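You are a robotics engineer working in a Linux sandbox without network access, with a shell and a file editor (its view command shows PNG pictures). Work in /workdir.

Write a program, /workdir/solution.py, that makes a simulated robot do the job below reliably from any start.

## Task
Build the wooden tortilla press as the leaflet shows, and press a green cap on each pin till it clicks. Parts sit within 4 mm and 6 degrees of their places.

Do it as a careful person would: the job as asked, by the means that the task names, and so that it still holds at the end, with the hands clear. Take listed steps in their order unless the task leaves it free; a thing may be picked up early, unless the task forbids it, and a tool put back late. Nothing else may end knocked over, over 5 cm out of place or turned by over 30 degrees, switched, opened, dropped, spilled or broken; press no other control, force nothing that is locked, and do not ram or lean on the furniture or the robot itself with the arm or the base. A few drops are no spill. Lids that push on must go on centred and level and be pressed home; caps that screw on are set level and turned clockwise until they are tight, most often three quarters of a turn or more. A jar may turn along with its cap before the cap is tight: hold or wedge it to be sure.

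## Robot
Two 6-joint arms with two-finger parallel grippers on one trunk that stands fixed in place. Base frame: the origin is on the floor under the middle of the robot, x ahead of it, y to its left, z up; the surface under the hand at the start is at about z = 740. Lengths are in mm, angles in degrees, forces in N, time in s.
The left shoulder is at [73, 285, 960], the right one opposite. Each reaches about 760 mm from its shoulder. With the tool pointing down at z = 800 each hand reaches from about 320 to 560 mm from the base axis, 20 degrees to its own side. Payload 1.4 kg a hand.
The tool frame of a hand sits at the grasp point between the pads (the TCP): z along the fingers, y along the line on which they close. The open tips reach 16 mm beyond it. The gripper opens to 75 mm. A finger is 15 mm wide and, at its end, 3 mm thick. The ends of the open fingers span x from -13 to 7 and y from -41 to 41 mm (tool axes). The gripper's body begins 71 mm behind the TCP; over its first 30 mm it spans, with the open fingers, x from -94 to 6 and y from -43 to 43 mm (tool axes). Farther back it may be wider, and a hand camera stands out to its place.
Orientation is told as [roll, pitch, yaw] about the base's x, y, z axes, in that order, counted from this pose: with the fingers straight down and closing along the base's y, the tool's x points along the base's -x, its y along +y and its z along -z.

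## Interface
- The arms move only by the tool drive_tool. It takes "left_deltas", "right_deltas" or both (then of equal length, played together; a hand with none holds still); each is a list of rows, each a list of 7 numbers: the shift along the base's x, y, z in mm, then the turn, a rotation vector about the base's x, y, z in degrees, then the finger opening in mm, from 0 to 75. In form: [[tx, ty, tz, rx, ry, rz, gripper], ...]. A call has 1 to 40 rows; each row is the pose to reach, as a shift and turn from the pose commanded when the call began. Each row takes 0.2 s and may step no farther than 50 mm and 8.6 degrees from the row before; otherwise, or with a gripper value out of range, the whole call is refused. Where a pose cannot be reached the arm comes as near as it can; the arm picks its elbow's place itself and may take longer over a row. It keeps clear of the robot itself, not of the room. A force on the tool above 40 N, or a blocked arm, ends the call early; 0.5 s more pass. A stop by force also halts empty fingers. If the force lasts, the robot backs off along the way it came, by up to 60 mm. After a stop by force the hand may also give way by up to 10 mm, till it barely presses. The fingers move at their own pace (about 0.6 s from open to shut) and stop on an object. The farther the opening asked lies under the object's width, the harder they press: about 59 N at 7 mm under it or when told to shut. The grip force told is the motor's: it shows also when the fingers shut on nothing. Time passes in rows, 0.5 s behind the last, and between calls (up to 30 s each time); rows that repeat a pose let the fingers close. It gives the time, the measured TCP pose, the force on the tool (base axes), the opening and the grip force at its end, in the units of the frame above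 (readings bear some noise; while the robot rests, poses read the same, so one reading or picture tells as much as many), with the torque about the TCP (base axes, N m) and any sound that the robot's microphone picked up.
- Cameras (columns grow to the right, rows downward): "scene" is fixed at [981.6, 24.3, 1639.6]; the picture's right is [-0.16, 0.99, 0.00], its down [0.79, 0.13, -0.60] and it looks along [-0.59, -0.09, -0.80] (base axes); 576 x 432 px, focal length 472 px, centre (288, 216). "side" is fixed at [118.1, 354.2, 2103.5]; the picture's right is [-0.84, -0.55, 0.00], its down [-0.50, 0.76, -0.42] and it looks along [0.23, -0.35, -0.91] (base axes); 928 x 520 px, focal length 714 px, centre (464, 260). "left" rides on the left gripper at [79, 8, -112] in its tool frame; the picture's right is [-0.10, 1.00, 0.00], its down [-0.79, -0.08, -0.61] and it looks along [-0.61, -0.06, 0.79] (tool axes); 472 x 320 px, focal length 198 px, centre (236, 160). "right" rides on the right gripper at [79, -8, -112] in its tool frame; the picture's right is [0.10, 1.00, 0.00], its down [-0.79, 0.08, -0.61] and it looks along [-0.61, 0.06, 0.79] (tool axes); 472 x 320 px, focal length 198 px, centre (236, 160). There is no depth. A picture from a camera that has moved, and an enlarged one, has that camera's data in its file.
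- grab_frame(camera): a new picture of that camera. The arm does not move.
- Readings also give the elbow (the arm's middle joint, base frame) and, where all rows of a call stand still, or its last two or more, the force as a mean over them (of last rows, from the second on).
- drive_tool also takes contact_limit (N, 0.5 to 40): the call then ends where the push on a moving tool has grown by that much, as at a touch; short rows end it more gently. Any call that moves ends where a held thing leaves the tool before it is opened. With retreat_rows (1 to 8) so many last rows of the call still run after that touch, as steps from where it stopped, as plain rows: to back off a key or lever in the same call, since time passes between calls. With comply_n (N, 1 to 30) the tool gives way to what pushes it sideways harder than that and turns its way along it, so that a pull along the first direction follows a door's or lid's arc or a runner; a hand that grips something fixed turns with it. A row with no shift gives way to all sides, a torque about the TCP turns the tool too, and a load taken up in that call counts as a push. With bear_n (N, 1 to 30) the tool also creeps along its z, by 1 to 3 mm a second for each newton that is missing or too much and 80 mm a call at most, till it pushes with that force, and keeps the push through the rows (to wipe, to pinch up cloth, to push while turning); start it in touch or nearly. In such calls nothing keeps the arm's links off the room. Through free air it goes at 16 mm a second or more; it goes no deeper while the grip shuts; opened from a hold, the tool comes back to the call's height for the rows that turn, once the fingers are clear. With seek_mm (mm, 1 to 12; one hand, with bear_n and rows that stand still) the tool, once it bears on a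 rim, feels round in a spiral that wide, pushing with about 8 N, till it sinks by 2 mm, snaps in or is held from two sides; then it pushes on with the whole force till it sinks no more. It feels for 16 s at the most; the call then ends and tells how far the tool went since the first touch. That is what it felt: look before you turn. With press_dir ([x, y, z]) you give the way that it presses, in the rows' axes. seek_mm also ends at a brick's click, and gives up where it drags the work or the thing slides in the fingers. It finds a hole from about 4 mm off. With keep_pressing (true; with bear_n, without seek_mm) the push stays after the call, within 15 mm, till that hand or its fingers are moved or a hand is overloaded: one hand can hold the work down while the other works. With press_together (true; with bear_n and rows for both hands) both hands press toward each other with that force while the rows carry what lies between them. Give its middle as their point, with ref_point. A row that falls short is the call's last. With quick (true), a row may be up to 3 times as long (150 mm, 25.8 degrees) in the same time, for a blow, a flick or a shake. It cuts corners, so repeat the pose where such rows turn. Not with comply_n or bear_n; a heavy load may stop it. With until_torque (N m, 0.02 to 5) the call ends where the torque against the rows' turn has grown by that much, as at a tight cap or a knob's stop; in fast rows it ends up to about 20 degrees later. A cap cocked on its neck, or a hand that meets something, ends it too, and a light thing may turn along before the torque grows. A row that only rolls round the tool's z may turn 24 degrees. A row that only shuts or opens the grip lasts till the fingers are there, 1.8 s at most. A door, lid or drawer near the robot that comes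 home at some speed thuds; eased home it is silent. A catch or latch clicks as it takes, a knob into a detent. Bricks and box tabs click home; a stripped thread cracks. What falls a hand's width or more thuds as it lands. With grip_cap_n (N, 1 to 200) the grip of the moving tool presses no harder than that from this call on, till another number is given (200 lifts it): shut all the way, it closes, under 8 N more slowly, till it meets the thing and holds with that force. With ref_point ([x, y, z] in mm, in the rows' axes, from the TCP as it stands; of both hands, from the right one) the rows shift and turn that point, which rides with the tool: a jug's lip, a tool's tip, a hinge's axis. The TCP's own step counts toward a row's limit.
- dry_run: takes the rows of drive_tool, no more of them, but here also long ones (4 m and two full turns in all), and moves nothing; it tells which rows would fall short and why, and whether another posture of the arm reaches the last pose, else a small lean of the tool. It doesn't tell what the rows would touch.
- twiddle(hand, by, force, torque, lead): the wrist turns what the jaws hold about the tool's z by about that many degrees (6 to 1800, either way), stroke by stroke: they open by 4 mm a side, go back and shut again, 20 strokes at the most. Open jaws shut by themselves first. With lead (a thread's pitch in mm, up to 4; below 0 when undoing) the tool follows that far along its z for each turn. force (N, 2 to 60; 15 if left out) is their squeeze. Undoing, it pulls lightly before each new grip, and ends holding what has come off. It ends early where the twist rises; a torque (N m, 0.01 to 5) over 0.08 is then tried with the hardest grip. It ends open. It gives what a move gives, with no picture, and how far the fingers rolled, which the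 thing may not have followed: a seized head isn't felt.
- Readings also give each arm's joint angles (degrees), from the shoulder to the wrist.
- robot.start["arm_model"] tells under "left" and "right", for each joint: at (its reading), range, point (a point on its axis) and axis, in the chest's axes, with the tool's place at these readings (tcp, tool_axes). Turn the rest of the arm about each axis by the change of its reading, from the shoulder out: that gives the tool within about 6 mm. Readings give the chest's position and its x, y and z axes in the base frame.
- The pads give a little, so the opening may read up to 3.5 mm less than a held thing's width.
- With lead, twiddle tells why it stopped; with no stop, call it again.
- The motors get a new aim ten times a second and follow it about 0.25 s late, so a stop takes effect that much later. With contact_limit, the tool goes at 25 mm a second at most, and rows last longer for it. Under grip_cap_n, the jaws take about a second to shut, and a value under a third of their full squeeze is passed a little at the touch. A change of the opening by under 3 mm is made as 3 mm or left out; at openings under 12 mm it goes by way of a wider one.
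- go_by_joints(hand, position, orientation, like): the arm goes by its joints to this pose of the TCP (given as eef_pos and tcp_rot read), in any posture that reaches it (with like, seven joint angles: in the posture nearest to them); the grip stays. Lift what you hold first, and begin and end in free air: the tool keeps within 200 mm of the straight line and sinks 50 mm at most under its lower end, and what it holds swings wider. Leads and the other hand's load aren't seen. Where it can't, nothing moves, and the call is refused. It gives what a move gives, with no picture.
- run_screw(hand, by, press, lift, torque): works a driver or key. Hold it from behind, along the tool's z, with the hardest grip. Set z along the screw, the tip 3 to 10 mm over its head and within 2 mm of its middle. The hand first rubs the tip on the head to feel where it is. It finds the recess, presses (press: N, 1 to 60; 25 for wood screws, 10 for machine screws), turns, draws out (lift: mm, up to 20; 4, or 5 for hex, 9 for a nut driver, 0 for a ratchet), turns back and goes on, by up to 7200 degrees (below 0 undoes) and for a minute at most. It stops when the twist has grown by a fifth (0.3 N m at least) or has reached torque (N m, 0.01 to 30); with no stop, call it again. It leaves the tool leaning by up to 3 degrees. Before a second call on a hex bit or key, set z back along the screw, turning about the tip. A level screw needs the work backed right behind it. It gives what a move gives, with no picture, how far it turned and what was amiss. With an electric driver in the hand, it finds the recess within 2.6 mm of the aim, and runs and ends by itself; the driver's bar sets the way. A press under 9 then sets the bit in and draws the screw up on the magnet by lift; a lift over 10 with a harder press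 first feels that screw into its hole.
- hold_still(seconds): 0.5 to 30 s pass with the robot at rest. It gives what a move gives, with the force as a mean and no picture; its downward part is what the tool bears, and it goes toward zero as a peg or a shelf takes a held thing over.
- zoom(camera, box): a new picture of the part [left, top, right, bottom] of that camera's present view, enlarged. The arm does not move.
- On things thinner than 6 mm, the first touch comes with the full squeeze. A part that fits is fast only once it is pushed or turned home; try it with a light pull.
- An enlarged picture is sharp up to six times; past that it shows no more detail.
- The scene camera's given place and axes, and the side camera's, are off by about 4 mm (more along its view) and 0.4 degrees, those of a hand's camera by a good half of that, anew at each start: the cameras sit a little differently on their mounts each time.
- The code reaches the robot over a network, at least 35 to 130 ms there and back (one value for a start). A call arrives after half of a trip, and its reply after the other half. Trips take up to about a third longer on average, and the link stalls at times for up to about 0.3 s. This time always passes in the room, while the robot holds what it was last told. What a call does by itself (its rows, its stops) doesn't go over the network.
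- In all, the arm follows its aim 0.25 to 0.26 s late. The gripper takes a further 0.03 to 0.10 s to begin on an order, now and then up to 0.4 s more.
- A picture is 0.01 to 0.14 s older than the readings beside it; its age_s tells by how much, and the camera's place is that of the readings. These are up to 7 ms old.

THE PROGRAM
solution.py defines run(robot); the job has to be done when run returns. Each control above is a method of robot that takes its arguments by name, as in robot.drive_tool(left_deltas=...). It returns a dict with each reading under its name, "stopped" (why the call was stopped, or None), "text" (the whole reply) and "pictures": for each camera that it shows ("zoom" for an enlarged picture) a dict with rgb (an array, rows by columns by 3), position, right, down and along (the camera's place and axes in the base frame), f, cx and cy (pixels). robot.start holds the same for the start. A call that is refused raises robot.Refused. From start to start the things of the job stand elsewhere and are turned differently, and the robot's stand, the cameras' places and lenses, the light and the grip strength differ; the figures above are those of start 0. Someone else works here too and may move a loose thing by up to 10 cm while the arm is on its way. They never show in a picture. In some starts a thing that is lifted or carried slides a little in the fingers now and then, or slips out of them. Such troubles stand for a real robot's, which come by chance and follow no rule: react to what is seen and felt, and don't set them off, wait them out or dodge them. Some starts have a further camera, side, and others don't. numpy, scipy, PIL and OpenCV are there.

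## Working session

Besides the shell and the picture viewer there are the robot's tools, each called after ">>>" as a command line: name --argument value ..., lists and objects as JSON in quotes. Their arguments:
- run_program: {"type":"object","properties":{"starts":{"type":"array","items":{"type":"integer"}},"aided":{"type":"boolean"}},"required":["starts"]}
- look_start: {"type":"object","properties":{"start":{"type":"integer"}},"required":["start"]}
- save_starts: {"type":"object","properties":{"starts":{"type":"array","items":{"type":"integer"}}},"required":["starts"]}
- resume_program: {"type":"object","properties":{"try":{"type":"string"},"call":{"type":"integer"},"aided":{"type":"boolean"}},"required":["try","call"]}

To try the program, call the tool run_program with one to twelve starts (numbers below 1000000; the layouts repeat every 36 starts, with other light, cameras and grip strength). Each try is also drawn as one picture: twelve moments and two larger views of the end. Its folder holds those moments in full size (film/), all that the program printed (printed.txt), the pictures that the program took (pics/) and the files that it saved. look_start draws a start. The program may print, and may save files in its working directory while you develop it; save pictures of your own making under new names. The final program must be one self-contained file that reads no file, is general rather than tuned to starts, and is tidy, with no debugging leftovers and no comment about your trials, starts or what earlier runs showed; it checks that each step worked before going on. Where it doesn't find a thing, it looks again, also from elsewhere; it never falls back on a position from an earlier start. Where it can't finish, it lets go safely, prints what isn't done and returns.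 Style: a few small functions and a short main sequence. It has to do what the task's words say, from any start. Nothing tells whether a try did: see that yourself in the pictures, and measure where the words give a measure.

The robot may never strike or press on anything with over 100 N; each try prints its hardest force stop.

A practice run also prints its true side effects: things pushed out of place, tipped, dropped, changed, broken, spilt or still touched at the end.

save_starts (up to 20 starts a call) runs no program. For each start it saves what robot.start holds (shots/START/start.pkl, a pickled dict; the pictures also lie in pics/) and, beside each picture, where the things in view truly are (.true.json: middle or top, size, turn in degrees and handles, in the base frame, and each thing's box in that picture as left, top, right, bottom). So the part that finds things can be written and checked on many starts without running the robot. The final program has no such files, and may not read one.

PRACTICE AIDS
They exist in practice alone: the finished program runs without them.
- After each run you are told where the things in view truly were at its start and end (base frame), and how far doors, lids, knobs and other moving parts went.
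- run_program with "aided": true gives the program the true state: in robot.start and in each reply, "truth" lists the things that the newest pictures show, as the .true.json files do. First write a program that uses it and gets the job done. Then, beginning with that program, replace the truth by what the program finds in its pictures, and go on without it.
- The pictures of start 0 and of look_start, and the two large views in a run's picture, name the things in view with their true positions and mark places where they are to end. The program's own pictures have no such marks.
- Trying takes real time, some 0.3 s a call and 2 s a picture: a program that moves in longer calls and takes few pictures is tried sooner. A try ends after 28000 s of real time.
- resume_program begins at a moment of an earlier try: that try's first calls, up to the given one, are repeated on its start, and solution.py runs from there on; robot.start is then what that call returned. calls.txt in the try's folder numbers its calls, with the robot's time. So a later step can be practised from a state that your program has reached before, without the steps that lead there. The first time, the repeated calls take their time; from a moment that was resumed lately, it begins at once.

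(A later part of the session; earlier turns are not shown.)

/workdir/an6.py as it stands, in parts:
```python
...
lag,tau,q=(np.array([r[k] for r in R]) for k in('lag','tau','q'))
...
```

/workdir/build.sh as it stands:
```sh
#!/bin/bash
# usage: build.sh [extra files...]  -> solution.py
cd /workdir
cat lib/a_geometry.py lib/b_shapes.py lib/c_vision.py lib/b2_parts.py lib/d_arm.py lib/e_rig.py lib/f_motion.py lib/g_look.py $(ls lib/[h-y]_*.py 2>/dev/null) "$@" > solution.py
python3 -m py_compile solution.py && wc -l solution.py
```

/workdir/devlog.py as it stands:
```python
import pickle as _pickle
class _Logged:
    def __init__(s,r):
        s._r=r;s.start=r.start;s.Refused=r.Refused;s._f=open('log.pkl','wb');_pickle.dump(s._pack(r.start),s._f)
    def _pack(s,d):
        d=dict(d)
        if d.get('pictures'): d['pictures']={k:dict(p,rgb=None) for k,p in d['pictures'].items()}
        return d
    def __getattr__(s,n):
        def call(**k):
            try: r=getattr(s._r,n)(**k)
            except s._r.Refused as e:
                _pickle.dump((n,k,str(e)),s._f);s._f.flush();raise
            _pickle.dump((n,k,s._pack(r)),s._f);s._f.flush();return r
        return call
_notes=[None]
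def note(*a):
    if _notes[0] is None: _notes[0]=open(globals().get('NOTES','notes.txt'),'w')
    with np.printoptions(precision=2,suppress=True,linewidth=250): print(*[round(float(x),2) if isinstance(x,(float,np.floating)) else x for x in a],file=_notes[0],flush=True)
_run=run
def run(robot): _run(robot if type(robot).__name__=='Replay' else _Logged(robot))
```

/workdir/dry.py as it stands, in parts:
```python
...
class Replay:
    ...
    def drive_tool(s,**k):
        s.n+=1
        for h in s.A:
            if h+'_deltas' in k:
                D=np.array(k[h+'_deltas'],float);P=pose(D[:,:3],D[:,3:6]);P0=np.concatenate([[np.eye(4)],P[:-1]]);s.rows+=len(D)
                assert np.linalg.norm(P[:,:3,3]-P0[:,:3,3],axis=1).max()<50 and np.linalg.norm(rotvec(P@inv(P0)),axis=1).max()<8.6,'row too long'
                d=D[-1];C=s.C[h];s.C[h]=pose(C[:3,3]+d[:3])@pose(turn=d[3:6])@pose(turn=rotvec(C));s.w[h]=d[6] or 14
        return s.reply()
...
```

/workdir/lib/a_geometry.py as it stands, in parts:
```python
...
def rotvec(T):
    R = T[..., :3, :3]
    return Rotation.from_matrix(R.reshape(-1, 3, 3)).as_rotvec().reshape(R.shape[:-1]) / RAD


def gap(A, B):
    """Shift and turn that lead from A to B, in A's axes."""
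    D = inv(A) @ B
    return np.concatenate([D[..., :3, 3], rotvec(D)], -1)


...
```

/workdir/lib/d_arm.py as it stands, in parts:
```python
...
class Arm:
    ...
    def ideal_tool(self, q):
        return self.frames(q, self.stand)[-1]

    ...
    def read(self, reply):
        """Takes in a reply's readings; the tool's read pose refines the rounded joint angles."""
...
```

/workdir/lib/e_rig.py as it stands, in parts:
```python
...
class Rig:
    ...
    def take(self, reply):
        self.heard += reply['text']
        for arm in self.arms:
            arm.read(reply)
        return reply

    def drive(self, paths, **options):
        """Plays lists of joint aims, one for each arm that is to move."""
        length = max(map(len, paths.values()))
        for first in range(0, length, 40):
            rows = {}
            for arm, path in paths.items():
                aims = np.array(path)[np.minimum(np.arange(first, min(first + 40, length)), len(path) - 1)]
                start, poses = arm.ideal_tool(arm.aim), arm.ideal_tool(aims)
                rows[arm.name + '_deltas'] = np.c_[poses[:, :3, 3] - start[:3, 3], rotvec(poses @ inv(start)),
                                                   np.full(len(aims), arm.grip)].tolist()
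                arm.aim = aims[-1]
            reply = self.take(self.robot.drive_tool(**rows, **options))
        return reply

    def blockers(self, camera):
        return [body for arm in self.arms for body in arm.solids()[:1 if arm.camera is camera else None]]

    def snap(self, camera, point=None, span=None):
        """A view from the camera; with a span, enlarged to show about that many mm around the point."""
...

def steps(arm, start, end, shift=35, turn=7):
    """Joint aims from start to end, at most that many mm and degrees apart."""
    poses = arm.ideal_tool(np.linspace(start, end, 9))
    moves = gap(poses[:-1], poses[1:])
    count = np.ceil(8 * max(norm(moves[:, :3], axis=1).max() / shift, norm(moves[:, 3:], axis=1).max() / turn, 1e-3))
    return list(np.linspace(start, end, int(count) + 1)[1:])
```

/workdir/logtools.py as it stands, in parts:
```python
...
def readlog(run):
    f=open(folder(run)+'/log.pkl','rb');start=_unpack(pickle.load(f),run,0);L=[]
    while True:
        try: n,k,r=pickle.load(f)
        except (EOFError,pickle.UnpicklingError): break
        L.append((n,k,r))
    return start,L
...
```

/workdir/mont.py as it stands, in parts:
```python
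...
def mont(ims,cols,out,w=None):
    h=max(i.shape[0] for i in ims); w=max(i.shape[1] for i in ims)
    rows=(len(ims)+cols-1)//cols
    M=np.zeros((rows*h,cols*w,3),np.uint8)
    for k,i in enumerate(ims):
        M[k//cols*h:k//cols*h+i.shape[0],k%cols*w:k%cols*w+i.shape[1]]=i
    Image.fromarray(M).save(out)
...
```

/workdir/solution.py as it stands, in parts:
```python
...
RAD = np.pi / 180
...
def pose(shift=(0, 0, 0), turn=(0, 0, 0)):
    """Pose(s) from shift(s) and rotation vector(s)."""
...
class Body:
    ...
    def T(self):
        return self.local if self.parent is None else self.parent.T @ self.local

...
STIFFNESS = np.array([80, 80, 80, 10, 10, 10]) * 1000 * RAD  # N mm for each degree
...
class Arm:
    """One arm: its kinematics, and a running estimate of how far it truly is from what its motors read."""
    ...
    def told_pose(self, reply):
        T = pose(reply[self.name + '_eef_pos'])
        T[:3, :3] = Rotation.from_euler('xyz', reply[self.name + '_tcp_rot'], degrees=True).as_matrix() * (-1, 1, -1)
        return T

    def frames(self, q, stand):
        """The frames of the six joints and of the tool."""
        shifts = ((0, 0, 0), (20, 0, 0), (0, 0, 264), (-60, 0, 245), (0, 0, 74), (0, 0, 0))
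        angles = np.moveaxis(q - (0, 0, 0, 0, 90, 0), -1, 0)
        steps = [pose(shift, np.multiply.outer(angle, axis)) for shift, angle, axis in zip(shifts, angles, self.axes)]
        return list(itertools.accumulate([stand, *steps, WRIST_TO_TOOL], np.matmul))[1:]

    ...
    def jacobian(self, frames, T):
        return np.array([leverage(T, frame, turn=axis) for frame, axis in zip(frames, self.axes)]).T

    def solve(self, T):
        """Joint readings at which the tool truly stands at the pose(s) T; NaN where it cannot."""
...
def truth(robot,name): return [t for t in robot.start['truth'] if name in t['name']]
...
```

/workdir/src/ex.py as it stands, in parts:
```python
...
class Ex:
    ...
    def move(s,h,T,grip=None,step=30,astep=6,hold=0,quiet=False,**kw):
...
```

```bash
cd /workdir && python3 - <<'E'
import re
s=open('lib/e_rig.py').read()
old=s[s.index('    def drive(self'):s.index('    def blockers')]
new='''    def drive(self, paths, **options):
        """Plays lists of joint aims, one for each arm that is to move."""
        length = max(map(len, paths.values()))
        paths = {arm: np.array([arm.aim, *path] + [path[-1]] * (length - len(path))) for arm, path in paths.items()}
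        splits = np.ceil(np.max([stride(arm, path, 46, 8) for arm, path in paths.items()], 0) + 1e-6)
        marks = np.concatenate([k + np.arange(1, n + 1) / n for k, n in enumerate(splits)])
        for first in range(0, len(marks), 40):
            rows = {}
            for arm, path in paths.items():
                aims = np.array([np.interp(marks[first:first + 40], range(length + 1), joint) for joint in path.T]).T
                start, poses = arm.ideal_tool(arm.aim), arm.ideal_tool(aims)
                rows[arm.name + '_deltas'] = np.c_[poses[:, :3, 3] - start[:3, 3], rotvec(poses @ inv(start)),
                                                   np.full(len(aims), arm.grip)].tolist()
                arm.aim = aims[-1]
            reply = self.take(self.robot.drive_tool(**rows, **options))
        return reply

'''
s=s.replace(old,new)
old=s[s.index('def steps('):]
new='''def stride(arm, postures, shift, turn):
    """How many times that shift or turn the tool moves from each posture to the next."""
    poses = arm.ideal_tool(postures)
    moves = gap(poses[:-1], poses[1:])
    return np.maximum(norm(moves[:, :3], axis=1) / shift, norm(moves[:, 3:], axis=1) / turn)


def steps(arm, start, end, shift=35, turn=7):
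    """Postures from start to end, at most that many mm and degrees apart."""
    count = int(8 * stride(arm, np.linspace(start, end, 9), shift, turn).max()) + 1
    return list(np.linspace(start, end, count + 1)[1:])


'''
s=s.replace(old,new)
open('lib/e_rig.py','w').write(s)
E
cat dry.py; ./build.sh xcommon.py xc.py devlog.py && python3 dry.py 0
```

```text
# kinematic stand-in for catching plain bugs before a real run
import sys,pickle,numpy as np,time
src=open('solution.py').read();G={'NOTES':'/tmp/notes.txt'};exec(compile(src,'solution.py','exec'),G);globals().update({k:G[k] for k in('pose','rotvec','Arm','inv','Rotation')})
class Replay:
    class Refused(Exception): pass
    def __init__(s,n):
        s.start=pickle.load(open(f'shots/{n}/start.pkl','rb'));s.A={h:Arm(h,s.start) for h in('left','right')};s.C={h:a.ideal_tool(a.q) for h,a in s.A.items()};s.w=dict(left=75,right=75);s.n=0;s.rows=0
    def reply(s):
        r=dict(s.start,text='',pictures={})
        for h,a in s.A.items():
            C=s.C[h];r[h+'_eef_pos']=C[:3,3];r[h+'_tcp_rot']=Rotation.from_matrix(C[:3,:3]*(-1,1,-1)).as_euler('xyz',degrees=True);r[h+'_joint angles']=np.insert(a.solve(C),2,0);r[h+'_width']=s.w[h]
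        return r
    def drive_tool(s,**k):
        s.n+=1
        for h in s.A:
            if h+'_deltas' in k:
                D=np.array(k[h+'_deltas'],float);P=pose(D[:,:3],D[:,3:6]);P0=np.concatenate([[np.eye(4)],P[:-1]]);s.rows+=len(D)
                assert np.linalg.norm(P[:,:3,3]-P0[:,:3,3],axis=1).max()<50 and np.linalg.norm(rotvec(P@inv(P0)),axis=1).max()<8.6,'row too long'
                d=D[-1];C=s.C[h];s.C[h]=pose(C[:3,3]+d[:3])@pose(turn=d[3:6])@pose(turn=rotvec(C));s.w[h]=d[6] or 14
        return s.reply()
    def go_by_joints(s,**k): return s.reply()
    def grab_frame(s,camera): p=s.start['pictures'][camera];return dict(pictures={camera:dict(p,rgb=p['rgb']*0)})
    def zoom(s,camera,box): p=s.start['pictures'][camera];return dict(pictures={'zoom':dict(p,rgb=p['rgb']*0)})
r=Replay(int(sys.argv[1]));t=time.time();G['run'](r);print(r.n,'calls',r.rows,'rows',round(time.time()-t,1),'s')
904 solution.py
57 calls 396 rows 4.7 s
```

>>> run_program --starts '[0]'

```text
start 0: the program ran to its end; ended at 115 s after 121 calls; force stops 0; side effects: tp post2 is still touched; picture: runs/014_start0/film.png
truly, at the start (base frame, mm): short post middle [323.0, -274.0, 789.0], turned -169.0 degrees; short post middle [625.0, -337.0, 789.0], turned -86.0 degrees; tall post middle [381.0, -235.0, 802.0], turned -84.0 degrees; tall post middle [625.0, -265.0, 802.0], turned 90.0 degrees; press lid middle [545.0, 231.0, 775.0], turned 5.0 degrees; press lever middle [387.0, -24.0, 764.0], turned -90.0 degrees; hinge pin middle [485.0, -305.0, 762.0], turned -90.0 degrees; hinge pin middle [485.0, -375.0, 762.0], turned -90.0 degrees; pin cap middle [386.0, -305.0, 762.0], turned -90.0 degrees; pin cap middle [386.0, -375.0, 762.0],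 turned -90.0 degrees; tortilla press work board middle [477.0, -95.0, 753.0], turned -90.0 degrees; press bed middle [542.0, -95.0, 766.0], turned -90.0 degrees; folded teal t-shirt middle [463.0, -668.0, 771.0], turned -89.0 degrees; folded white t-shirt middle [461.0, -665.0, 750.0], turned -91.0 degrees
truly, at the end (base frame, mm): short post middle [323.0, -274.0, 789.0], turned -169.0 degrees; short post middle [625.0, -337.0, 789.0], turned -86.0 degrees; tall post middle [493.0, -209.0, 853.0], turned -91.0 degrees; tall post middle [475.0, -151.0, 787.0], turned 25.0 degrees; press lid middle [545.0, 231.0, 775.0], turned 5.0 degrees; press lever middle [387.0, -24.0, 764.0], turned -90.0 degrees; hinge pin middle [485.0, -305.0, 762.0], turned -90.0 degrees; hinge pin middle [485.0, -375.0, 762.0], turned -90.0 degrees; pin cap middle [386.0, -305.0, 762.0], turned -90.0 degrees; pin cap middle [386.0, -375.0, 762.0], turned -90.0 degrees; press bed middle [542.0, -95.0, 766.0], turned -90.0 degrees; tortilla press work board middle [477.0, -95.0, 753.0], turned -90.0 degrees; leaflet middle [831.0, -162.0, 873.0], turned -89.0 degrees
```

```bash
cd /workdir && cat runs/014_start0/notes.txt
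```

```text
scene True [1.05 1.27 0.34 0.07 0.06 0.02]
side True [1.45 1.46 0.47 0.06 0.06 0.03]
left True [0.68 0.93 0.46 0.15 0.1  0.07]
left (np.float64(0.8708449795274212), np.float64(406.001)) [0.61 0.62 0.44 0.11 0.1  0.08]
left (np.float64(0.8569653915330102), np.float64(183.001)) [0.85 1.17 0.47 0.17 0.15 0.11]
right True [0.67 0.87 0.3  0.13 0.09 0.05]
right (np.float64(0.87211112003684), np.float64(555.001)) [0.45 0.61 0.26 0.11 0.07 0.06]
right (np.float64(0.8630482962688287), np.float64(391.001)) [0.72 0.84 0.5  0.13 0.13 0.07]
choose (np.float64(1.5108527031811085), np.int64(63)) 30 32
pre [-0.13  0.12  0.31 -0.05  0.06 -0.14] [0.12 0.09 0.12 0.08 0.11 0.44] (np.float64(0.8613281605994625), np.float64(338.001)) (np.float64(0.8790172830250372), np.float64(711.001))
 arrive [-1.21 -1.56  1.45  0.16 -0.22  0.13]
 settled True [-1.29  0.34 -1.24  0.02  0.13 -0.05]
 width 31.4
 held [-1.98 -1.62  1.29 -1.49  0.04 -0.54] [0.22 0.05 0.15 0.07 0.17 0.39] (np.float64(0.8689638089333098), np.float64(344.001)) [ 0.98  1.04  1.55 -1.56  0.25  0.26]
hover foot [-2.16 -1.68 23.5  -0.43  0.96  0.16] shift in hand [ 0.63  0.17 -0.01  0.04 -0.11  0.18] 0.83 0.86
False
above foot [ 0.44 -0.97  2.89 -0.   -0.14  0.04] shift in hand [ 0.21 -0.01  0.2   0.12 -0.35 -0.05] 0.86 0.85
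['the right tool went since the first touch: [0.1, 0.2, -21.2]', 'stopped in row 3 (right hand): it sank and bears again, or is held from two sides; the commanded pose is now the measured one'] 60.9 [0.3, 1.2, 1.9]
seek foot [  0.2   -0.12 -23.49   0.09   0.57   0.35] shift in hand [-0.37  0.06 -0.33  0.05  0.44  0.16] 0.88 0.86
free foot [ -0.04  -0.11 -23.42   0.15   0.8    0.44] shift in hand [ 0.03 -0.36 -0.2   0.06  0.24  0.02] 0.88 0.86
away foot [ -0.02  -0.39 -23.84   0.12   0.81   0.29] shift in hand [ 0.03 -0.26 -0.41 -0.02  0.02 -0.14] 0.3 0.85
[] [3.4, 0.7, -1.1]
choose (np.float64(1.2507805005675208), np.int64(62)) 20 32
pre [-0.09  0.03  0.41 -0.05 -0.2  -0.12] [0.07 0.1  0.12 0.06 0.07 0.28] (np.float64(0.8719728054030628), np.float64(514.001)) (np.float64(0.8276698489777011), np.float64(1109.001))
 arrive [-6.83 -1.35  7.25 -0.46 -1.33  0.2 ]
 settled True [-0.49  0.35 -0.45 -0.04  0.44  0.01]
 width 31.4
 held [-1.09  0.02 -1.15  0.33 -0.66  1.05] [0.14 0.06 0.14 0.08 0.1  0.39] (np.float64(0.6203543390198667), np.float64(443.001)) [-1.31  0.13 -0.13  0.69  0.21  0.88]
hover foot [-8.13 -2.55 37.49 -0.18  0.91 -0.28] shift in hand [ 0.29 -0.05 -0.05  0.11  0.17  0.01] 0.64 0.8
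False [-2.82 -1.11  6.83  0.03 -0.65  0.19]
above foot [-3.19 -0.71 15.55 -7.03  8.21  0.59] shift in hand [ 0.22  0.03  0.08 -0.07  0.07  0.1 ] 0.67 0.81
down [-3.64 -0.66 14.58 -7.03  8.14  0.03] [0.8, 1.0, 7.4]
bias [ 4.88  5.48 14.97 -6.1   7.   -0.06] [-8.0, -2.7, 5.2]
bias foot [ 4.91  3.37 15.22 -6.32  7.09 -0.39] shift in hand [ 0.12 -0.09 -0.06  0.02 -0.1  -0.14] 0.67 0.84
upright [ 0.92  0.91 -5.63 -0.8  -0.48  0.37] [8.2, 1.5, 2.4]
up foot [ 0.74  0.24 -5.89 -1.11  0.06  0.1 ] shift in hand [-0.44 -0.02 -0.19 -0.24  0.6  -0.28] 0.71 0.79
deep [ 0.12 -0.77 -9.76 -0.51 -0.6   0.  ] [6.0, 1.6, 5.7]
deep [ -0.1   -0.72 -10.66  -0.38  -0.79  -0.08] [2.5, 0.7, 9.3]
deep [  0.02  -0.8  -10.71  -0.35  -0.79  -0.08] [-0.9, -0.5, 7.7]
deep foot [ 0.49  0.03 -9.39 -0.52 -0.56 -0.18] shift in hand [-0.02  0.02 -0.17 -0.28  0.46 -0.16] 0.74 0.79
free foot [ 0.35 -0.03 -8.92 -0.6  -0.65 -0.33] shift in hand [-0.63  0.28 -1.32 -0.13  0.09 -0.06] 0.71 0.79
away foot [ 0.36  0.18 -9.31 -0.56 -0.99 -0.41] shift in hand [-0.28  0.18 -0.39  0.03 -0.34 -0.08] 0.33 0.78
```

View /workdir/runs/014_start0/film.png

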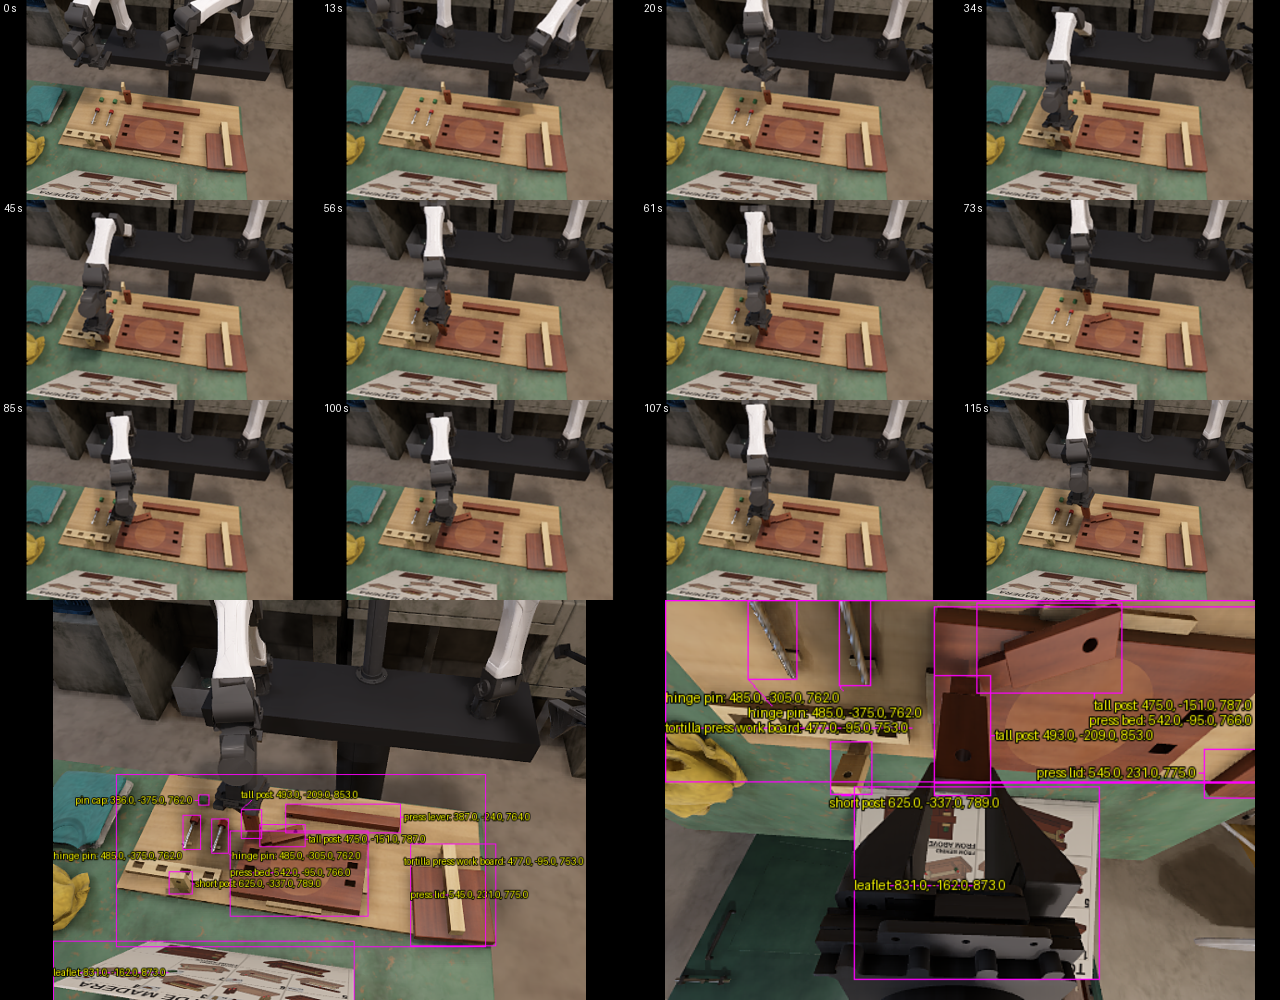

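```bash
cd /workdir && cat an6.py logtools.py; cat > an7.py <<'E'
import sys,pickle,numpy as np
from logtools import readlog
exec(open('solution.py').read().split('def truth(')[0])
np.set_printoptions(precision=2,suppress=True,linewidth=220)
L=readlog(sys.argv[1]);start=L[0]
A={h:Arm(h,start) for h in('left','right')};C={h:a.ideal_tool(a.q) for h,a in A.items()}
h='right';a=A[h]
for i,(n,k,r) in enumerate(L[1:]):
    if n in('zoom','grab_frame'): continue
    if h+'_deltas' in k:
        d=k[h+'_deltas'][-1];C[h]=pose(C[h][:3,3]+d[:3])@pose(turn=d[3:6])@pose(turn=rotvec(C[h]))
    elif n!='go_by_joints': continue
    a.read(r)
    if 'now the measured' in r['text']: C[h]=a.ideal_tool(a.q)
    if n=='go_by_joints': C[h]=a.told_pose({h+'_eef_pos':k['position'],h+'_tcp_rot':k['orientation']})
    fr=a.frames(a.q,a.stand);T=fr[-1];J=a.jacobian(fr,T);R=T[:3,:3]
    F=np.array(r[h+'_force'])@R;M=np.array(r[h+'_moment'])@R
    tau=(J[:3].T@F/RAD+J[3:].T@M*1000)
    print(i+1,n[:5],'lag',a.solve(C[h])-a.q,' -tau/kp',-tau/STIFFNESS,'q',a.q.round(),'w',a.width)
E
python3 an7.py 014_start0
```

```text
from dims import *
from logtools import *
st,L=readlog('011');a=Arm('left',st);C=a.ideal_tool(a.aim);print('init gap',gap(C,a.told_pose(st)));R=[]
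for n,k,r in L[:-14]:
    if n!='drive_tool': continue
    d=np.array(k['left_deltas'][-1]);C=pose(C[:3,3]+d[:3])@pose(turn=d[3:6])@pose(turn=rotvec(C));a.read(r);aim=a.solve(C);T=a.told_pose(r)
    J=a.jacobian(a.frames(a.q,a.stand),pose(T[:3,3]));J[:3]/=RAD*1000;w=np.r_[r['left_force'],r['left_moment']]
    R.append(dict(q=a.q,lag=aim-a.q,J=J,w=w,tau=J.T@w,g=a.weight_torques(a.q)))
lag,tau,q=(np.array([r[k] for r in R]) for k in('lag','tau','q'))
for j in range(6):
    A=np.c_[lag,np.ones(len(lag))];c=np.linalg.lstsq(A,tau[:,j],rcond=None)[0];print(j,c/RAD,(tau[:,j]-A@c).std().round(3),tau[:,j].std().round(2))
for r in R[1:15]: print(r['q'].round(1),r['lag'],-r['tau']/RAD/np.array([80,80,80,10,10,10]),r['w'])
import pickle,cv2,glob,numpy as np
def _unpack(d,run,i):
    d=dict(d)
    if d.get('pictures'): d['pictures']={k:dict(p,rgb=cv2.imread(f'{folder(run)}/pics/{i:03d}_{k}.png')[...,::-1].copy()) for k,p in d['pictures'].items()}
    return d
def folder(run): return (glob.glob(f'runs/{run}') or sorted(glob.glob(f'runs/{run}*')))[-1]
def readlog(run):
    f=open(folder(run)+'/log.pkl','rb');start=_unpack(pickle.load(f),run,0);L=[]
    while True:
        try: n,k,r=pickle.load(f)
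        except (EOFError,pickle.UnpicklingError): break
        L.append((n,k,r))
    return start,L
class EndOfLog(BaseException): pass
class Replay:
    replaying=True
    class Refused(Exception): pass
    def __init__(s,run,upto=None): s.start,s.L=readlog(run);s.i=0;s.run=run;s.upto=upto or len(s.L)
    def __getattr__(s,n):
        def call(**k):
            if s.i>=s.upto: raise EndOfLog(s.i)
            m,kk,r=s.L[s.i];s.i+=1
            if m!=n or kk.get('camera')!=k.get('camera'): raise EndOfLog(f'diverged at {s.i}: {m} vs {n}')
            if isinstance(r,str): raise s.Refused(r)
            return _unpack(r,s.run,s.i)
        return callTraceback (most recent call last):
  File "/workdir/an7.py", line 8, in <module>
    for i,(n,k,r) in enumerate(L[1:]):
          ^^^^^^^
ValueError: too many values to unpack (expected 3)
```

```bash
cd /workdir && sed -i 's/^L=readlog(sys.argv\[1\]);start=L\[0\]/start,L=readlog(sys.argv[1])/; s/enumerate(L\[1:\])/enumerate(L)/' an7.py && python3 an7.py 014_start0
```

```text
1 drive lag [-0.15 -0.5   0.82 -0.9  -0.08  0.6 ]  -tau/kp [-0.06  0.32  0.88  3.55  0.15  0.21] q [-25. -10.  99.  71.  90.  -1.] w 74.9
13 drive lag [ 0.17  0.95 -0.53 -0.4   0.48  0.68]  -tau/kp [-0.01 -0.13 -0.79 -5.2  -0.12  0.65] q [13. 11. 98. 62. 94. 33.] w 74.9
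15 drive lag [ 0.31  0.64  0.79 -0.86 -0.54 -0.76]  -tau/kp [ 0.44  0.47  0.47  0.94 -1.66  0.24] q [ 20.  15. 108.  33.  84. -11.] w 74.9
17 drive lag [ 0.12  0.8  -0.15 -0.84  0.63 -0.36]  -tau/kp [-0.12  0.1  -0.27 -2.67  0.53 -0.46] q [ 25.   2. 129.  34. 104. -40.] w 74.9
19 drive lag [-0.3  -0.69 -1.13  0.79 -0.58  0.72]  -tau/kp [-0.1  -0.49 -0.62 -0.66  0.13  0.06] q [-25. -10. 100.  70.  90.  -0.] w 74.9
20 drive lag [ 0.15  1.14 -0.61 -1.29  0.27  0.22]  -tau/kp [  0.14  -1.09  -2.04 -12.62  -0.27   0.47] q [ 5. 46. 65. 39. 94.  2.] w 49.9
24 drive lag [-0.32  1.39 -1.07 -0.82  0.18 -0.12]  -tau/kp [ -0.04  -0.99  -1.98 -13.06   0.03  -0.01] q [ 5. 54. 60. 37. 94.  2.] w 49.9
25 drive lag [-0.29  1.33 -0.07 -0.33  0.42 -0.13]  -tau/kp [ 0.11  0.8   0.65  2.17 -0.2   0.08] q [ 5. 54. 61. 36. 94.  2.] w 49.9
26 drive lag [-0.29  1.32 -1.32  1.22  0.41 -0.13]  -tau/kp [-0.02 -0.15 -0.91 -6.86  0.05  0.22] q [ 5. 54. 61. 36. 94.  2.] w 49.9
27 drive lag [-0.28  1.31 -1.82  1.54  0.42 -0.12]  -tau/kp [  0.06  -1.    -1.76 -10.64   0.17  -0.06] q [ 5. 54. 60. 36. 94.  2.] w 49.9
28 drive lag [-0.31  1.27 -1.3   0.64  0.24 -0.1 ]  -tau/kp [  0.24  -0.66  -1.77 -12.14  -0.4    0.01] q [ 5. 54. 60. 37. 95.  2.] w 31.4
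29 drive lag [-0.02 -2.   -0.93  0.55  0.17  0.08]  -tau/kp [ 0.11 -1.2  -0.58  0.17 -0.1  -0.05] q [ 5. 52. 54. 45. 94.  2.] w 31.4
33 drive lag [ 0.12 -2.06  1.02 -1.26  0.34  0.56]  -tau/kp [ 0.2   0.49  1.56  9.85 -0.42  0.04] q [12. 38. 75. 38. 96.  8.] w 31.4
38 drive lag [-0.08  0.97  1.19 -1.54 -0.35  0.25]  -tau/kp [ 0.22  0.51  0.39  0.9  -0.92  0.26] q [12. 39. 79. 33. 96.  8.] w 31.4
39 drive lag [-0.24  1.    0.73 -1.08 -0.54  0.45]  -tau/kp [ 0.1   0.71  0.59  1.45 -0.48  0.41] q [12. 39. 80. 32. 96.  8.] w 31.4
40 drive lag [-0.29  1.04 -0.98  0.64 -0.72  0.4 ]  -tau/kp [ 0.19 -0.45 -1.04 -5.8  -0.72  0.56] q [12. 39. 80. 32. 96.  9.] w 31.4
41 drive lag [-0.28  0.98 -1.23  0.84 -0.3   0.41]  -tau/kp [ 0.   -0.81 -1.66 -9.03 -0.    0.4 ] q [12. 39. 80. 32. 96.  9.] w 31.4
42 drive lag [-0.3   0.93 -0.8   0.22  0.53  0.39]  -tau/kp [ -0.1   -1.01  -1.93 -10.48   0.53   0.36] q [12. 39. 79. 33. 96.  9.] w 31.4
43 drive lag [-0.29  0.94  0.27 -0.7   0.32 -0.41]  -tau/kp [-0.03  0.31  0.29  0.84  0.08 -0.09] q [12. 39. 80. 32. 96.  8.] w 31.4
44 drive lag [-0.29  0.85 -0.58 -0.93 -0.46 -0.31]  -tau/kp [  0.26  -1.01  -1.88 -10.28  -0.39   0.01] q [12. 39. 79. 32. 96.  8.] w 31.4
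49 drive lag [-0.  0.  0. -0.  0. -0.]  -tau/kp [-0.4   0.71  0.55  1.54  0.81 -0.33] q [12. 41. 82. 28. 96.  8.] w 31.4
54 drive lag [-0.03  0.03 -0.   -0.02  0.02  0.03]  -tau/kp [ 0.23  0.72  0.45  0.95 -0.77  0.06] q [12. 41. 82. 28. 96.  8.] w 32.0
59 drive lag [ 0.22 -1.92  0.91  0.61 -0.46  0.34]  -tau/kp [ 0.15  0.39  1.53  9.68 -0.5  -0.06] q [13. 34. 84. 32. 96.  9.] w 32.0
64 go_by lag [ 0.28 -1.11  0.03  1.74  0.48  0.37]  -tau/kp [-0.05 -0.22  0.46  4.35  0.44  0.03] q [13. 29. 84. 37. 96.  9.] w 32.0
65 drive lag [ 0.13 -0.91  0.68 -0.78 -0.22 -0.38]  -tau/kp [-0.04  0.16  0.91  5.04  0.19 -0.51] q [ 14.   3. 123.  36.  95.   5.] w 49.9
70 drive lag [-0.16  0.61  0.91 -1.22 -0.25 -0.29]  -tau/kp [-0.17  0.44  0.35  0.01  0.56 -0.47] q [ 14.  10. 125.  26.  95.   5.] w 49.9
71 drive lag [-0.16  0.9   0.37 -0.82 -0.38 -0.5 ]  -tau/kp [-0.21  0.23  0.34  1.04  0.98 -0.56] q [ 13.  11. 126.  23.  94.   4.] w 49.9
72 drive lag [-0.17  0.86  0.35 -0.82 -0.5  -0.49]  -tau/kp [-0.24  0.12 -0.2  -2.    0.81 -0.27] q [ 13.  11. 126.  23.  94.   4.] w 49.9
73 drive lag [-0.18  0.86  0.36 -0.82 -0.43 -0.39]  -tau/kp [-0.08  0.41 -0.08 -2.5   0.41 -0.19] q [ 13.  11. 126.  23.  94.   4.] w 31.4
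74 drive lag [ 0.36 -0.88 -1.29  1.    0.52  0.37]  -tau/kp [ 0.07 -0.57 -0.49 -0.1  -0.25  0.35] q [ 13.   4. 120.  36.  94.   4.] w 31.0
79 drive lag [ 0.18  0.96 -0.73  0.2   0.5   0.63]  -tau/kp [  0.19  -0.89  -1.84 -10.73  -0.01   0.62] q [13. 36. 73. 52. 97. 11.] w 31.0
84 drive lag [ 0.21  2.08 -1.78  1.75  0.82  0.46]  -tau/kp [  0.59  -0.92  -1.91 -13.87  -0.91   0.86] q [ 16.  52.  50.  68. 102.  13.] w 31.0
85 drive lag [ 0.06  2.35 -0.   -1.88 -0.06 -0.36]  -tau/kp [-0.14  1.12 -0.21 -8.72  0.16  0.23] q [ 16.  53.  49.  69. 102.  13.] w 31.0
86 drive lag [-0.03  3.4   1.75 -3.13 -0.04 -0.32]  -tau/kp [-0.62  4.57  3.14  5.47  0.14 -0.38] q [ 16.  52.  51.  68. 102.  12.] w 31.0
87 drive lag [-0.11  4.35  1.81 -4.31 -0.03 -0.11]  -tau/kp [-0.24  3.68  1.23 -8.79 -0.44  0.28] q [ 16.  52.  51.  68. 102.  12.] w 31.0
88 drive lag [-0.2   5.25  1.87 -5.4  -0.11  0.96]  -tau/kp [ -0.19   3.91   1.18 -10.65  -0.56   1.1 ] q [ 16.  52.  51.  68. 102.  12.] w 31.0
89 drive lag [-0.29  5.8   2.43 -6.71 -0.1   1.1 ]  -tau/kp [  0.11   4.62   1.14 -14.9   -1.57   1.63] q [ 16.  53.  50.  68. 102.  12.] w 31.0
90 drive lag [-0.38  6.67  2.52 -7.49 -0.16  1.25]  -tau/kp [ -0.16   5.85   2.34 -10.11  -1.13   1.72] q [ 16.  53.  50.  68. 102.  12.] w 31.0
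94 drive lag [-0.2   2.58  0.8  -0.99 -0.2   0.54]  -tau/kp [-0.32  2.36  1.37  0.31 -0.06  0.58] q [ 16.  52.  50.  68. 103.  13.] w 31.0
95 drive lag [ 0.41  2.44 -0.03 -5.24 -2.25  1.25]  -tau/kp [  0.27   1.06  -0.68 -13.36  -1.81   1.45] q [ 16.  53.  49.  67. 102.  13.] w 31.0
99 drive lag [-0.08 -1.    1.48 -0.06 -2.14  0.34]  -tau/kp [ 0.05  1.32  2.27 11.81 -1.13  0.15] q [14. 39. 79. 42. 98. 11.] w 31.0
104 drive lag [-0.25  0.68  1.58  2.02 -0.73  0.03]  -tau/kp [-0.11  2.29  2.57 10.15  0.04 -0.43] q [13. 38. 82. 40. 97. 11.] w 31.0
105 drive lag [-0.11  2.67  1.88  1.07 -0.67  0.16]  -tau/kp [-0.07  3.16  2.49  5.95 -0.07 -0.15] q [13. 37. 83. 39. 97. 11.] w 31.0
106 drive lag [-0.06  2.79  1.39  0.69 -0.62  0.08]  -tau/kp [ 0.09  2.43  1.4   0.94 -0.52  0.19] q [13. 37. 83. 39. 97. 11.] w 31.0
111 drive lag [ 0.11 -1.13  0.41  1.34  0.21  0.31]  -tau/kp [ 0.05  0.32  1.04  6.72 -0.15  0.06] q [13. 37. 83. 39. 97. 11.] w 31.0
112 drive lag [ 0.07 -1.09  0.38  1.33  0.23  0.34]  -tau/kp [-0.16 -0.04  0.78  6.3   0.21  0.18] q [13. 37. 83. 39. 97. 11.] w 31.4
117 drive lag [ 0.29 -1.77 -0.83  0.42  0.15  0.27]  -tau/kp [ 0.07 -1.08 -0.66  0.08 -0.08  0.15] q [14. 30. 82. 48. 98. 12.] w 31.4
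```

```bash
cd /workdir && ls shots; cat lst.py; python3 - <<'E'
import json,glob,numpy as np
for n in range(18):
    T={}
    for f in glob.glob(f'shots/{n}/pics/*.true.json'):
        d=json.load(open(f));d=d if isinstance(d,list) else d.get('things',d)
        for t in d: T[(t['name'],tuple(t.get('middle',t.get('top'))))]=t
    b=[k[1] for k in T if k[0]=='press bed'][0];b=np.array(b)
    h=b+(-45,112,47);c=b+(38,112,47);h2=b+(-45,-112,72);c2=b+(38,-112,72)
    R=np.array((60,-300,960));L=np.array((60,300,960))
    print(n,b,'R->head1 %d cap1 %d | L->head2 %d cap2 %d'%tuple(np.linalg.norm(x) for x in(h-R,c-R,h2-L,c2-L)), 'side' if glob.glob(f'shots/{n}/pics/*side.png') else '')
E
```

```text
0
1
10
1085
11
12
13
14
15
16
17
2
3
36
37
39
4
41
5
6
7
73
8
9
import json,sys,pickle,glob,os
for s in sorted(int(os.path.basename(d)) for d in glob.glob('shots/*')):
    st=pickle.load(open(f'shots/{s}/start.pkl','rb'))
    seen={}
    for f in glob.glob(f'shots/{s}/pics/*.true.json'):
        for t in json.load(open(f))['things']:
            seen[(t['name'],tuple(t.get('centre',t.get('top',[]))))]=t
    print('START',s,list(st['pictures']),st['left_eef_pos'],st['right_eef_pos'],st['chest position'], [ (round(p['f']),p['rgb'].shape[:2], [round(x) for x in p['position']]) for k,p in st['pictures'].items() if k in('scene','side')])
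    for k,t in sorted(seen.items()):
        print('   ',t['name'],k[1],t.get('size'),t.get('yaw'),t.get('tilt'))Traceback (most recent call last):
  File "<stdin>", line 6, in <module>
TypeError: 'NoneType' object is not iterable
```

```bash
cd /workdir && python3 - <<'E'
import json,glob,numpy as np
for n in range(18):
    T={}
    for f in glob.glob(f'shots/{n}/pics/*.true.json'):
        for t in json.load(open(f))['things']: T[(t['name'],tuple(t.get('centre',t.get('top',[]))))]=t
    b=[k[1] for k in T if k[0]=='press bed'][0];b=np.array(b)
    h=b+(-45,112,47);c=b+(38,112,47);h2=b+(-45,-112,72);c2=b+(38,-112,72)
    R=np.array((60,-300,960));L=np.array((60,300,960))
    print(n,b,'R->head1 %d cap1 %d | L->head2 %d cap2 %d'%tuple(np.linalg.norm(x) for x in(h-R,c-R,h2-L,c2-L)), 'side' if glob.glob(f'shots/{n}/pics/*side.png') else '')
print(list(T.values())[0])
E
```

```text
0 [542. -95. 766.] R->head1 559 cap1 626 | L->head2 680 cap2 736 side
1 [492.  55. 766.] R->head1 624 cap1 678 | L->head2 540 cap2 602 side
2 [492. -45. 766.] R->head1 553 cap1 614 | L->head2 611 cap2 666 side
3 [542. -95. 766.] R->head1 559 cap1 626 | L->head2 680 cap2 736 side
4 [492. 155. 766.] R->head1 702 cap1 750 | L->head2 480 cap2 549 side
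5 [542.   5. 766.] R->head1 621 cap1 682 | L->head2 609 cap2 671 side
6 [442. -45. 766.] R->head1 519 cap1 576 | L->head2 580 cap2 632 side
7 [542.  55. 766.] R->head1 656 cap1 714 | L->head2 577 cap2 642 side
8 [492. -45. 766.] R->head1 553 cap1 614 | L->head2 611 cap2 666 side
9 [442. 205. 766.] R->head1 718 cap1 760 | L->head2 413 cap2 483 side
10 [442.   5. 766.] R->head1 555 cap1 609 | L->head2 542 cap2 597 side
11 [542. -95. 766.] R->head1 559 cap1 626 | L->head2 680 cap2 736 side
12 [492. -45. 766.] R->head1 553 cap1 614 | L->head2 611 cap2 666 side
13 [492. 155. 766.] R->head1 702 cap1 750 | L->head2 480 cap2 549 side
14 [492. -45. 766.] R->head1 553 cap1 614 | L->head2 611 cap2 666 side
15 [492. -45. 766.] R->head1 553 cap1 614 | L->head2 611 cap2 666 side
16 [492.  55. 766.] R->head1 624 cap1 678 | L->head2 540 cap2 602 side
17 [542.   5. 766.] R->head1 621 cap1 682 | L->head2 609 cap2 671 side
{'name': 'short post', 'centre': [723.0, -371.0, 756.0], 'size': [32.0, 14.0, 75.0], 'yaw': 166.0, 'tilt': 90, 'foot_top_z': [740.0, 772.0]}
```

```bash
cd /workdir && cat dims.py mont.py; python3 - <<'E'
import cv2,numpy as np
from mont import mont
ims=[cv2.resize(cv2.imread(f'shots/{n}/pics/000_scene.png'),(384,288)) for n in (1,3,4,5,7,9,10,13,16,17,36,73)]
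mont(ims,4,'m.png')
E
```

```text
import sys,pickle
for f in ('a_geometry','b_shapes','c_vision'): exec(open(f'lib/{f}.py').read())
from mont import mont
np.set_printoptions(precision=2,suppress=True,linewidth=170)
D=dict(bx=80,by=140,bz=28,br=.1,mx=21.8,my=112,ma=7.3,mb=11.3,cr=68,
 s1=80.5,s2=90.5,s3=60,s4=140.5,s5=150.5,s6=30,sh=10,sr=.3,
 o1=-230,o2=100,o3=400,orr=.3,
 r1=30,r2=66,r3=-390,r4=-175,rh=14,rx=48,ry=-200,rp=55,ra=7.8,rb=11.8,rr=.3,
 pt=7,pw=16,tw=11,tl=24,pr=.7,Hs=75,Ht=100,hs=17.5,ht=17.5,hr=4.7,
 lw=80,ll=80,lh=22,lr=1.5,b0=-74,b1=126,bw=14,bh=46,bb=.7,ly=112,lz=34,
 vl=138.5,vw=14,vh=12,vr=1.5,vy=-123.5,vz=0,
 ph=10,pl=16,phr=.7,sr_=4,cl=9.5,cw=10,crr=.7,cb=4.3)
def shapes(d):
    g=type('o',(),d);S={}
    def solid(boxes,rs,extra=(),step=1.5,ends=None):
        return Shape(boxes,[e for i,(b,r) in enumerate(zip(boxes,rs)) for e in block(*b,r,(0,1) if ends is None else ends[i])]+list(extra),step)
    S['bed']=solid([((-g.bx,-g.by,0),(g.bx,g.by,g.bz))],[g.br],[e for x in(-1,1) for y in(-1,1) for e in mark(rectangle((-g.ma,-g.mb),(g.ma,g.mb)),2,(x*g.mx,y*g.my,g.bz))]+mark(polygon(g.cr,48),2,(0,0,g.bz)))
    B=[((g.o1,-g.o3,-12),(g.o2,g.o3,0)),((g.r1,g.r3,0),(g.r2,g.r4,g.rh)),((g.s1,-g.s3,0),(g.s2,g.s3,g.sh)),((-g.s2,-g.s3,0),(-g.s1,g.s3,g.sh)),((-g.s6,g.s4,0),(g.s6,g.s5,g.sh)),((-g.s6,-g.s5,0),(g.s6,-g.s4,g.sh))]
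    S['board']=solid(B,[g.orr,g.rr]+[g.sr]*4,[e for k in range(4) for e in mark(rectangle((-g.ra,-g.rb),(g.ra,g.rb)),2,(g.rx,g.ry-k*g.rp,g.rh))],3,[(0,1)]+[(1,)]*5)
    for n,H,h in(('short',g.Hs,g.hs),('tall',g.Ht,g.ht)):
        z=-{'short':37.5,'tall':50}[n]
        S[n]=solid([((-g.pt,-g.pw,z+g.tl),(g.pt,g.pw,z+H))],[g.pr],bore(g.pt,0,z+H-h,g.hr))
        e=S[n].edges+block((-g.pt,-g.tw,z),(g.pt,g.tw,z+g.tl),g.pr,(0,))
        e=[x for x in e if not(abs(x[0][2]-x[1][2])<1e-6 and abs(x[0][2]-(z+g.tl))<3 and abs(x[0][1]-x[1][1])>10)]
        S[n]=Shape([S[n].boxes[0],((-g.pt,-g.tw,z),(g.pt,g.tw,z+g.tl+2))],e)
    S['lid']=solid([((-g.lw,-g.ll,0),(g.lw,g.ll,g.lh)),((-g.bw,g.b0,g.lh),(g.bw,g.b1,g.bh))],[g.lr,g.bb],bore(g.bw,g.ly,g.lz,g.hr))
    S['lever']=solid([((-g.vw,-g.vl,-g.vh),(g.vw,g.vl,g.vh))],[g.vr],bore(g.vw,g.vy,g.vz,g.hr))
    k=1/np.cos(np.pi/8)
    S['pin']=Shape([((-44,-8,-8),(-44+g.pl,8,8)),((-30,-3,-3),(44,3,3))],prism(polygon(g.ph*k,8),0,-44,-44+g.pl,g.phr)+rod(-29,39,g.sr_),1)
    S['cap']=Shape([((-g.cl,-8,-8),(g.cl,8,8))],prism(polygon(g.cw*k,8),0,-g.cl,g.cl,g.crr)+mark(polygon(g.cb,12),0,(-g.cl,0,0)),1)
    return S
def pics(run):
    L=pickle.load(open(f'runs/{run}/log.pkl','rb'));out=[]
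    for l in L:
        if l['tag']=='pic':
            p=list(l['r']['pictures'].values())[0];p['last']=l['last'];p['cam']=l['cam'];p['name']=l['name'];p['cmd']=l['cmd'];out.append(p)
    return out
def campose(p):
    T=pose(p['position']);T[:3,:3]=Rotation.from_matrix(np.array([p['right'],p['down'],p['along']]).T).as_matrix();return T
def draw(v,bodies,sc=1,solids=None):
    im=cv2.resize(v.rgb,None,fx=sc,fy=sc,interpolation=cv2.INTER_CUBIC)
    for b in bodies:
        k=visible_edges(v,b,solids or bodies);u=(outline(v,b,k)[1]*sc).astype(int);im[u[:,1],u[:,0]]=(0,255,255)
    return im
exec(open('lib/d_arm.py').read())
import sys,pickle,numpy as np,cv2
from PIL import Image
def mont(ims,cols,out,w=None):
    h=max(i.shape[0] for i in ims); w=max(i.shape[1] for i in ims)
    rows=(len(ims)+cols-1)//cols
    M=np.zeros((rows*h,cols*w,3),np.uint8)
    for k,i in enumerate(ims):
        M[k//cols*h:k//cols*h+i.shape[0],k%cols*w:k%cols*w+i.shape[1]]=i
    Image.fromarray(M).save(out)
if __name__=='__main__':
    cam=sys.argv[1]; ims=[]
    for s in sys.argv[3:]:
        st=pickle.load(open(f'shots/{s}/start.pkl','rb'))
        if cam in st['pictures']:
            im=st['pictures'][cam]['rgb'].copy(); cv2.putText(im,s,(5,25),0,0.8,(255,255,0),2); ims.append(im)
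    mont(ims,int(sys.argv[2]),'m.png')
```

View /workdir/m.png

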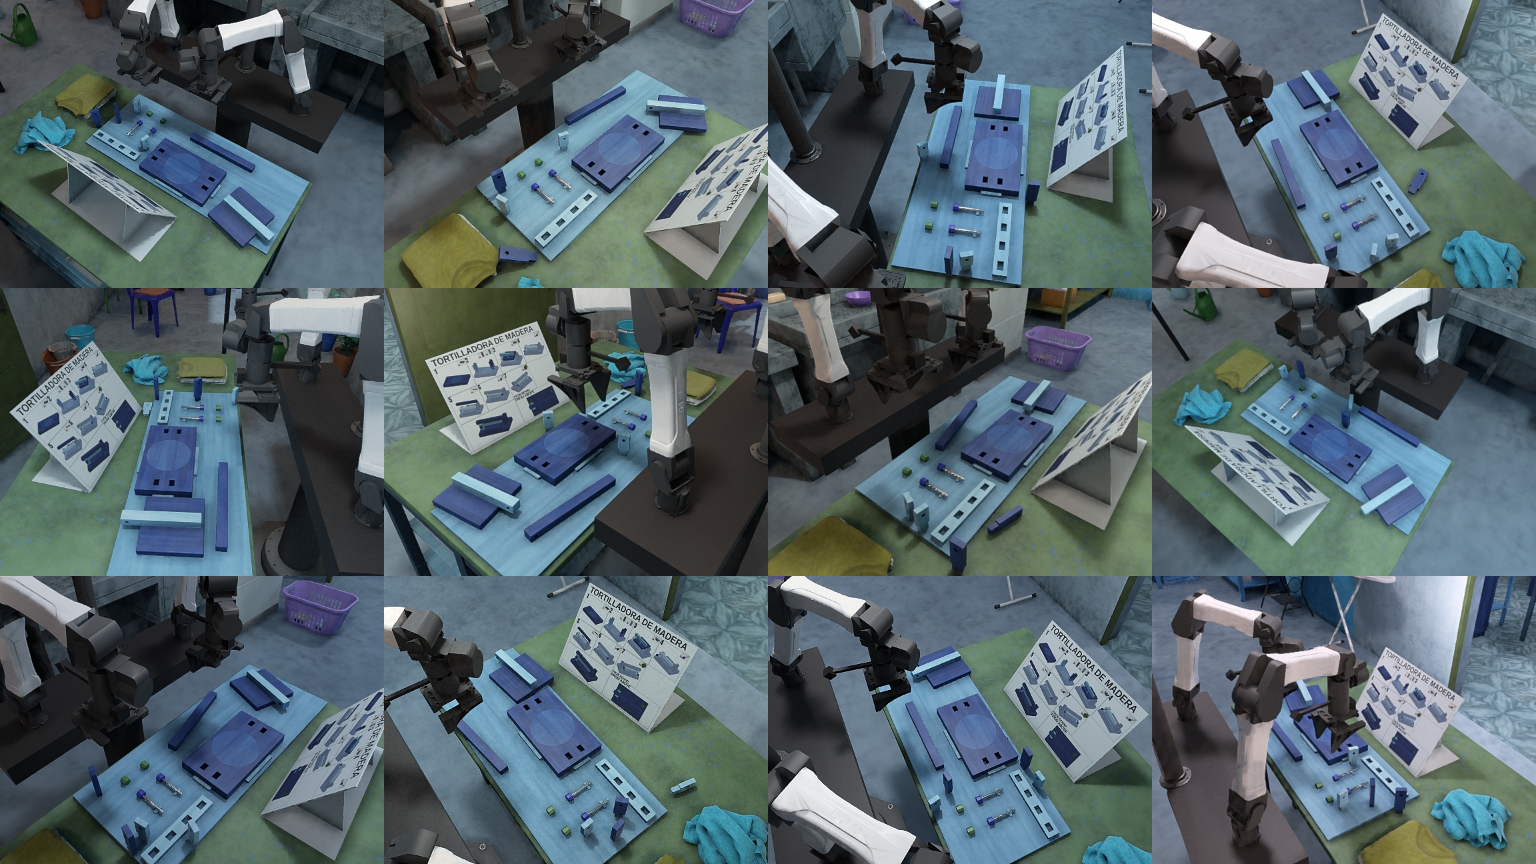

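```bash
cd /workdir && python3 - <<'E'
import json,glob,numpy as np
for n in list(range(18)):
    T={}
    for f in glob.glob(f'shots/{n}/pics/*.true.json'):
        for t in json.load(open(f))['things']: T[(t['name'],tuple(t.get('centre',t.get('top',[]))))]=t
    b=np.array([k[1] for k in T if k[0]=='press bed'][0])
    print(n,[(np.array(t['centre'])-b+(0,0,14),t['size'],t['yaw']) for k,t in T.items() if k[0] in('leaflet',)],[t['yaw'] for k,t in T.items() if k[0]=='press bed'])
E
python3 - <<'E'
import cv2,numpy as np
im=cv2.imread('/workdir/shots/4/pics/000_scene.png');im2=cv2.imread('/workdir/shots/13/pics/000_scene.png');im3=cv2.imread('/workdir/shots/10/pics/000_scene.png')
cv2.imwrite('/workdir/m.png',np.hstack([cv2.resize(a,None,fx=2,fy=2,interpolation=cv2.INTER_CUBIC) for a in(im[50:310,400:576],im2[170:430,30:260],im3[110:370,370:576])]))
E
```

```text
0 [] [-90.0]
1 [(array([ 245., -123.,  121.]), [420.0, 193.0, 265.0], -91.0)] [-90.0]
2 [] [-90.0]
3 [] [-90.0]
4 [] [-90.0]
5 [] [-90.0]
6 [] [-90.0]
7 [] [-90.0]
8 [] [-90.0]
9 [(array([293., -22., 121.]), [420.0, 193.0, 265.0], -93.0)] [-90.0]
10 [(array([235.,  85., 121.]), [420.0, 193.0, 265.0], -90.0)] [-90.0]
11 [] [-90.0]
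12 [] [-90.0]
13 [] [-90.0]
14 [] [-90.0]
15 [] [-90.0]
16 [(array([243., 106., 121.]), [420.0, 193.0, 265.0], -85.0)] [-90.0]
17 [] [-90.0]
```

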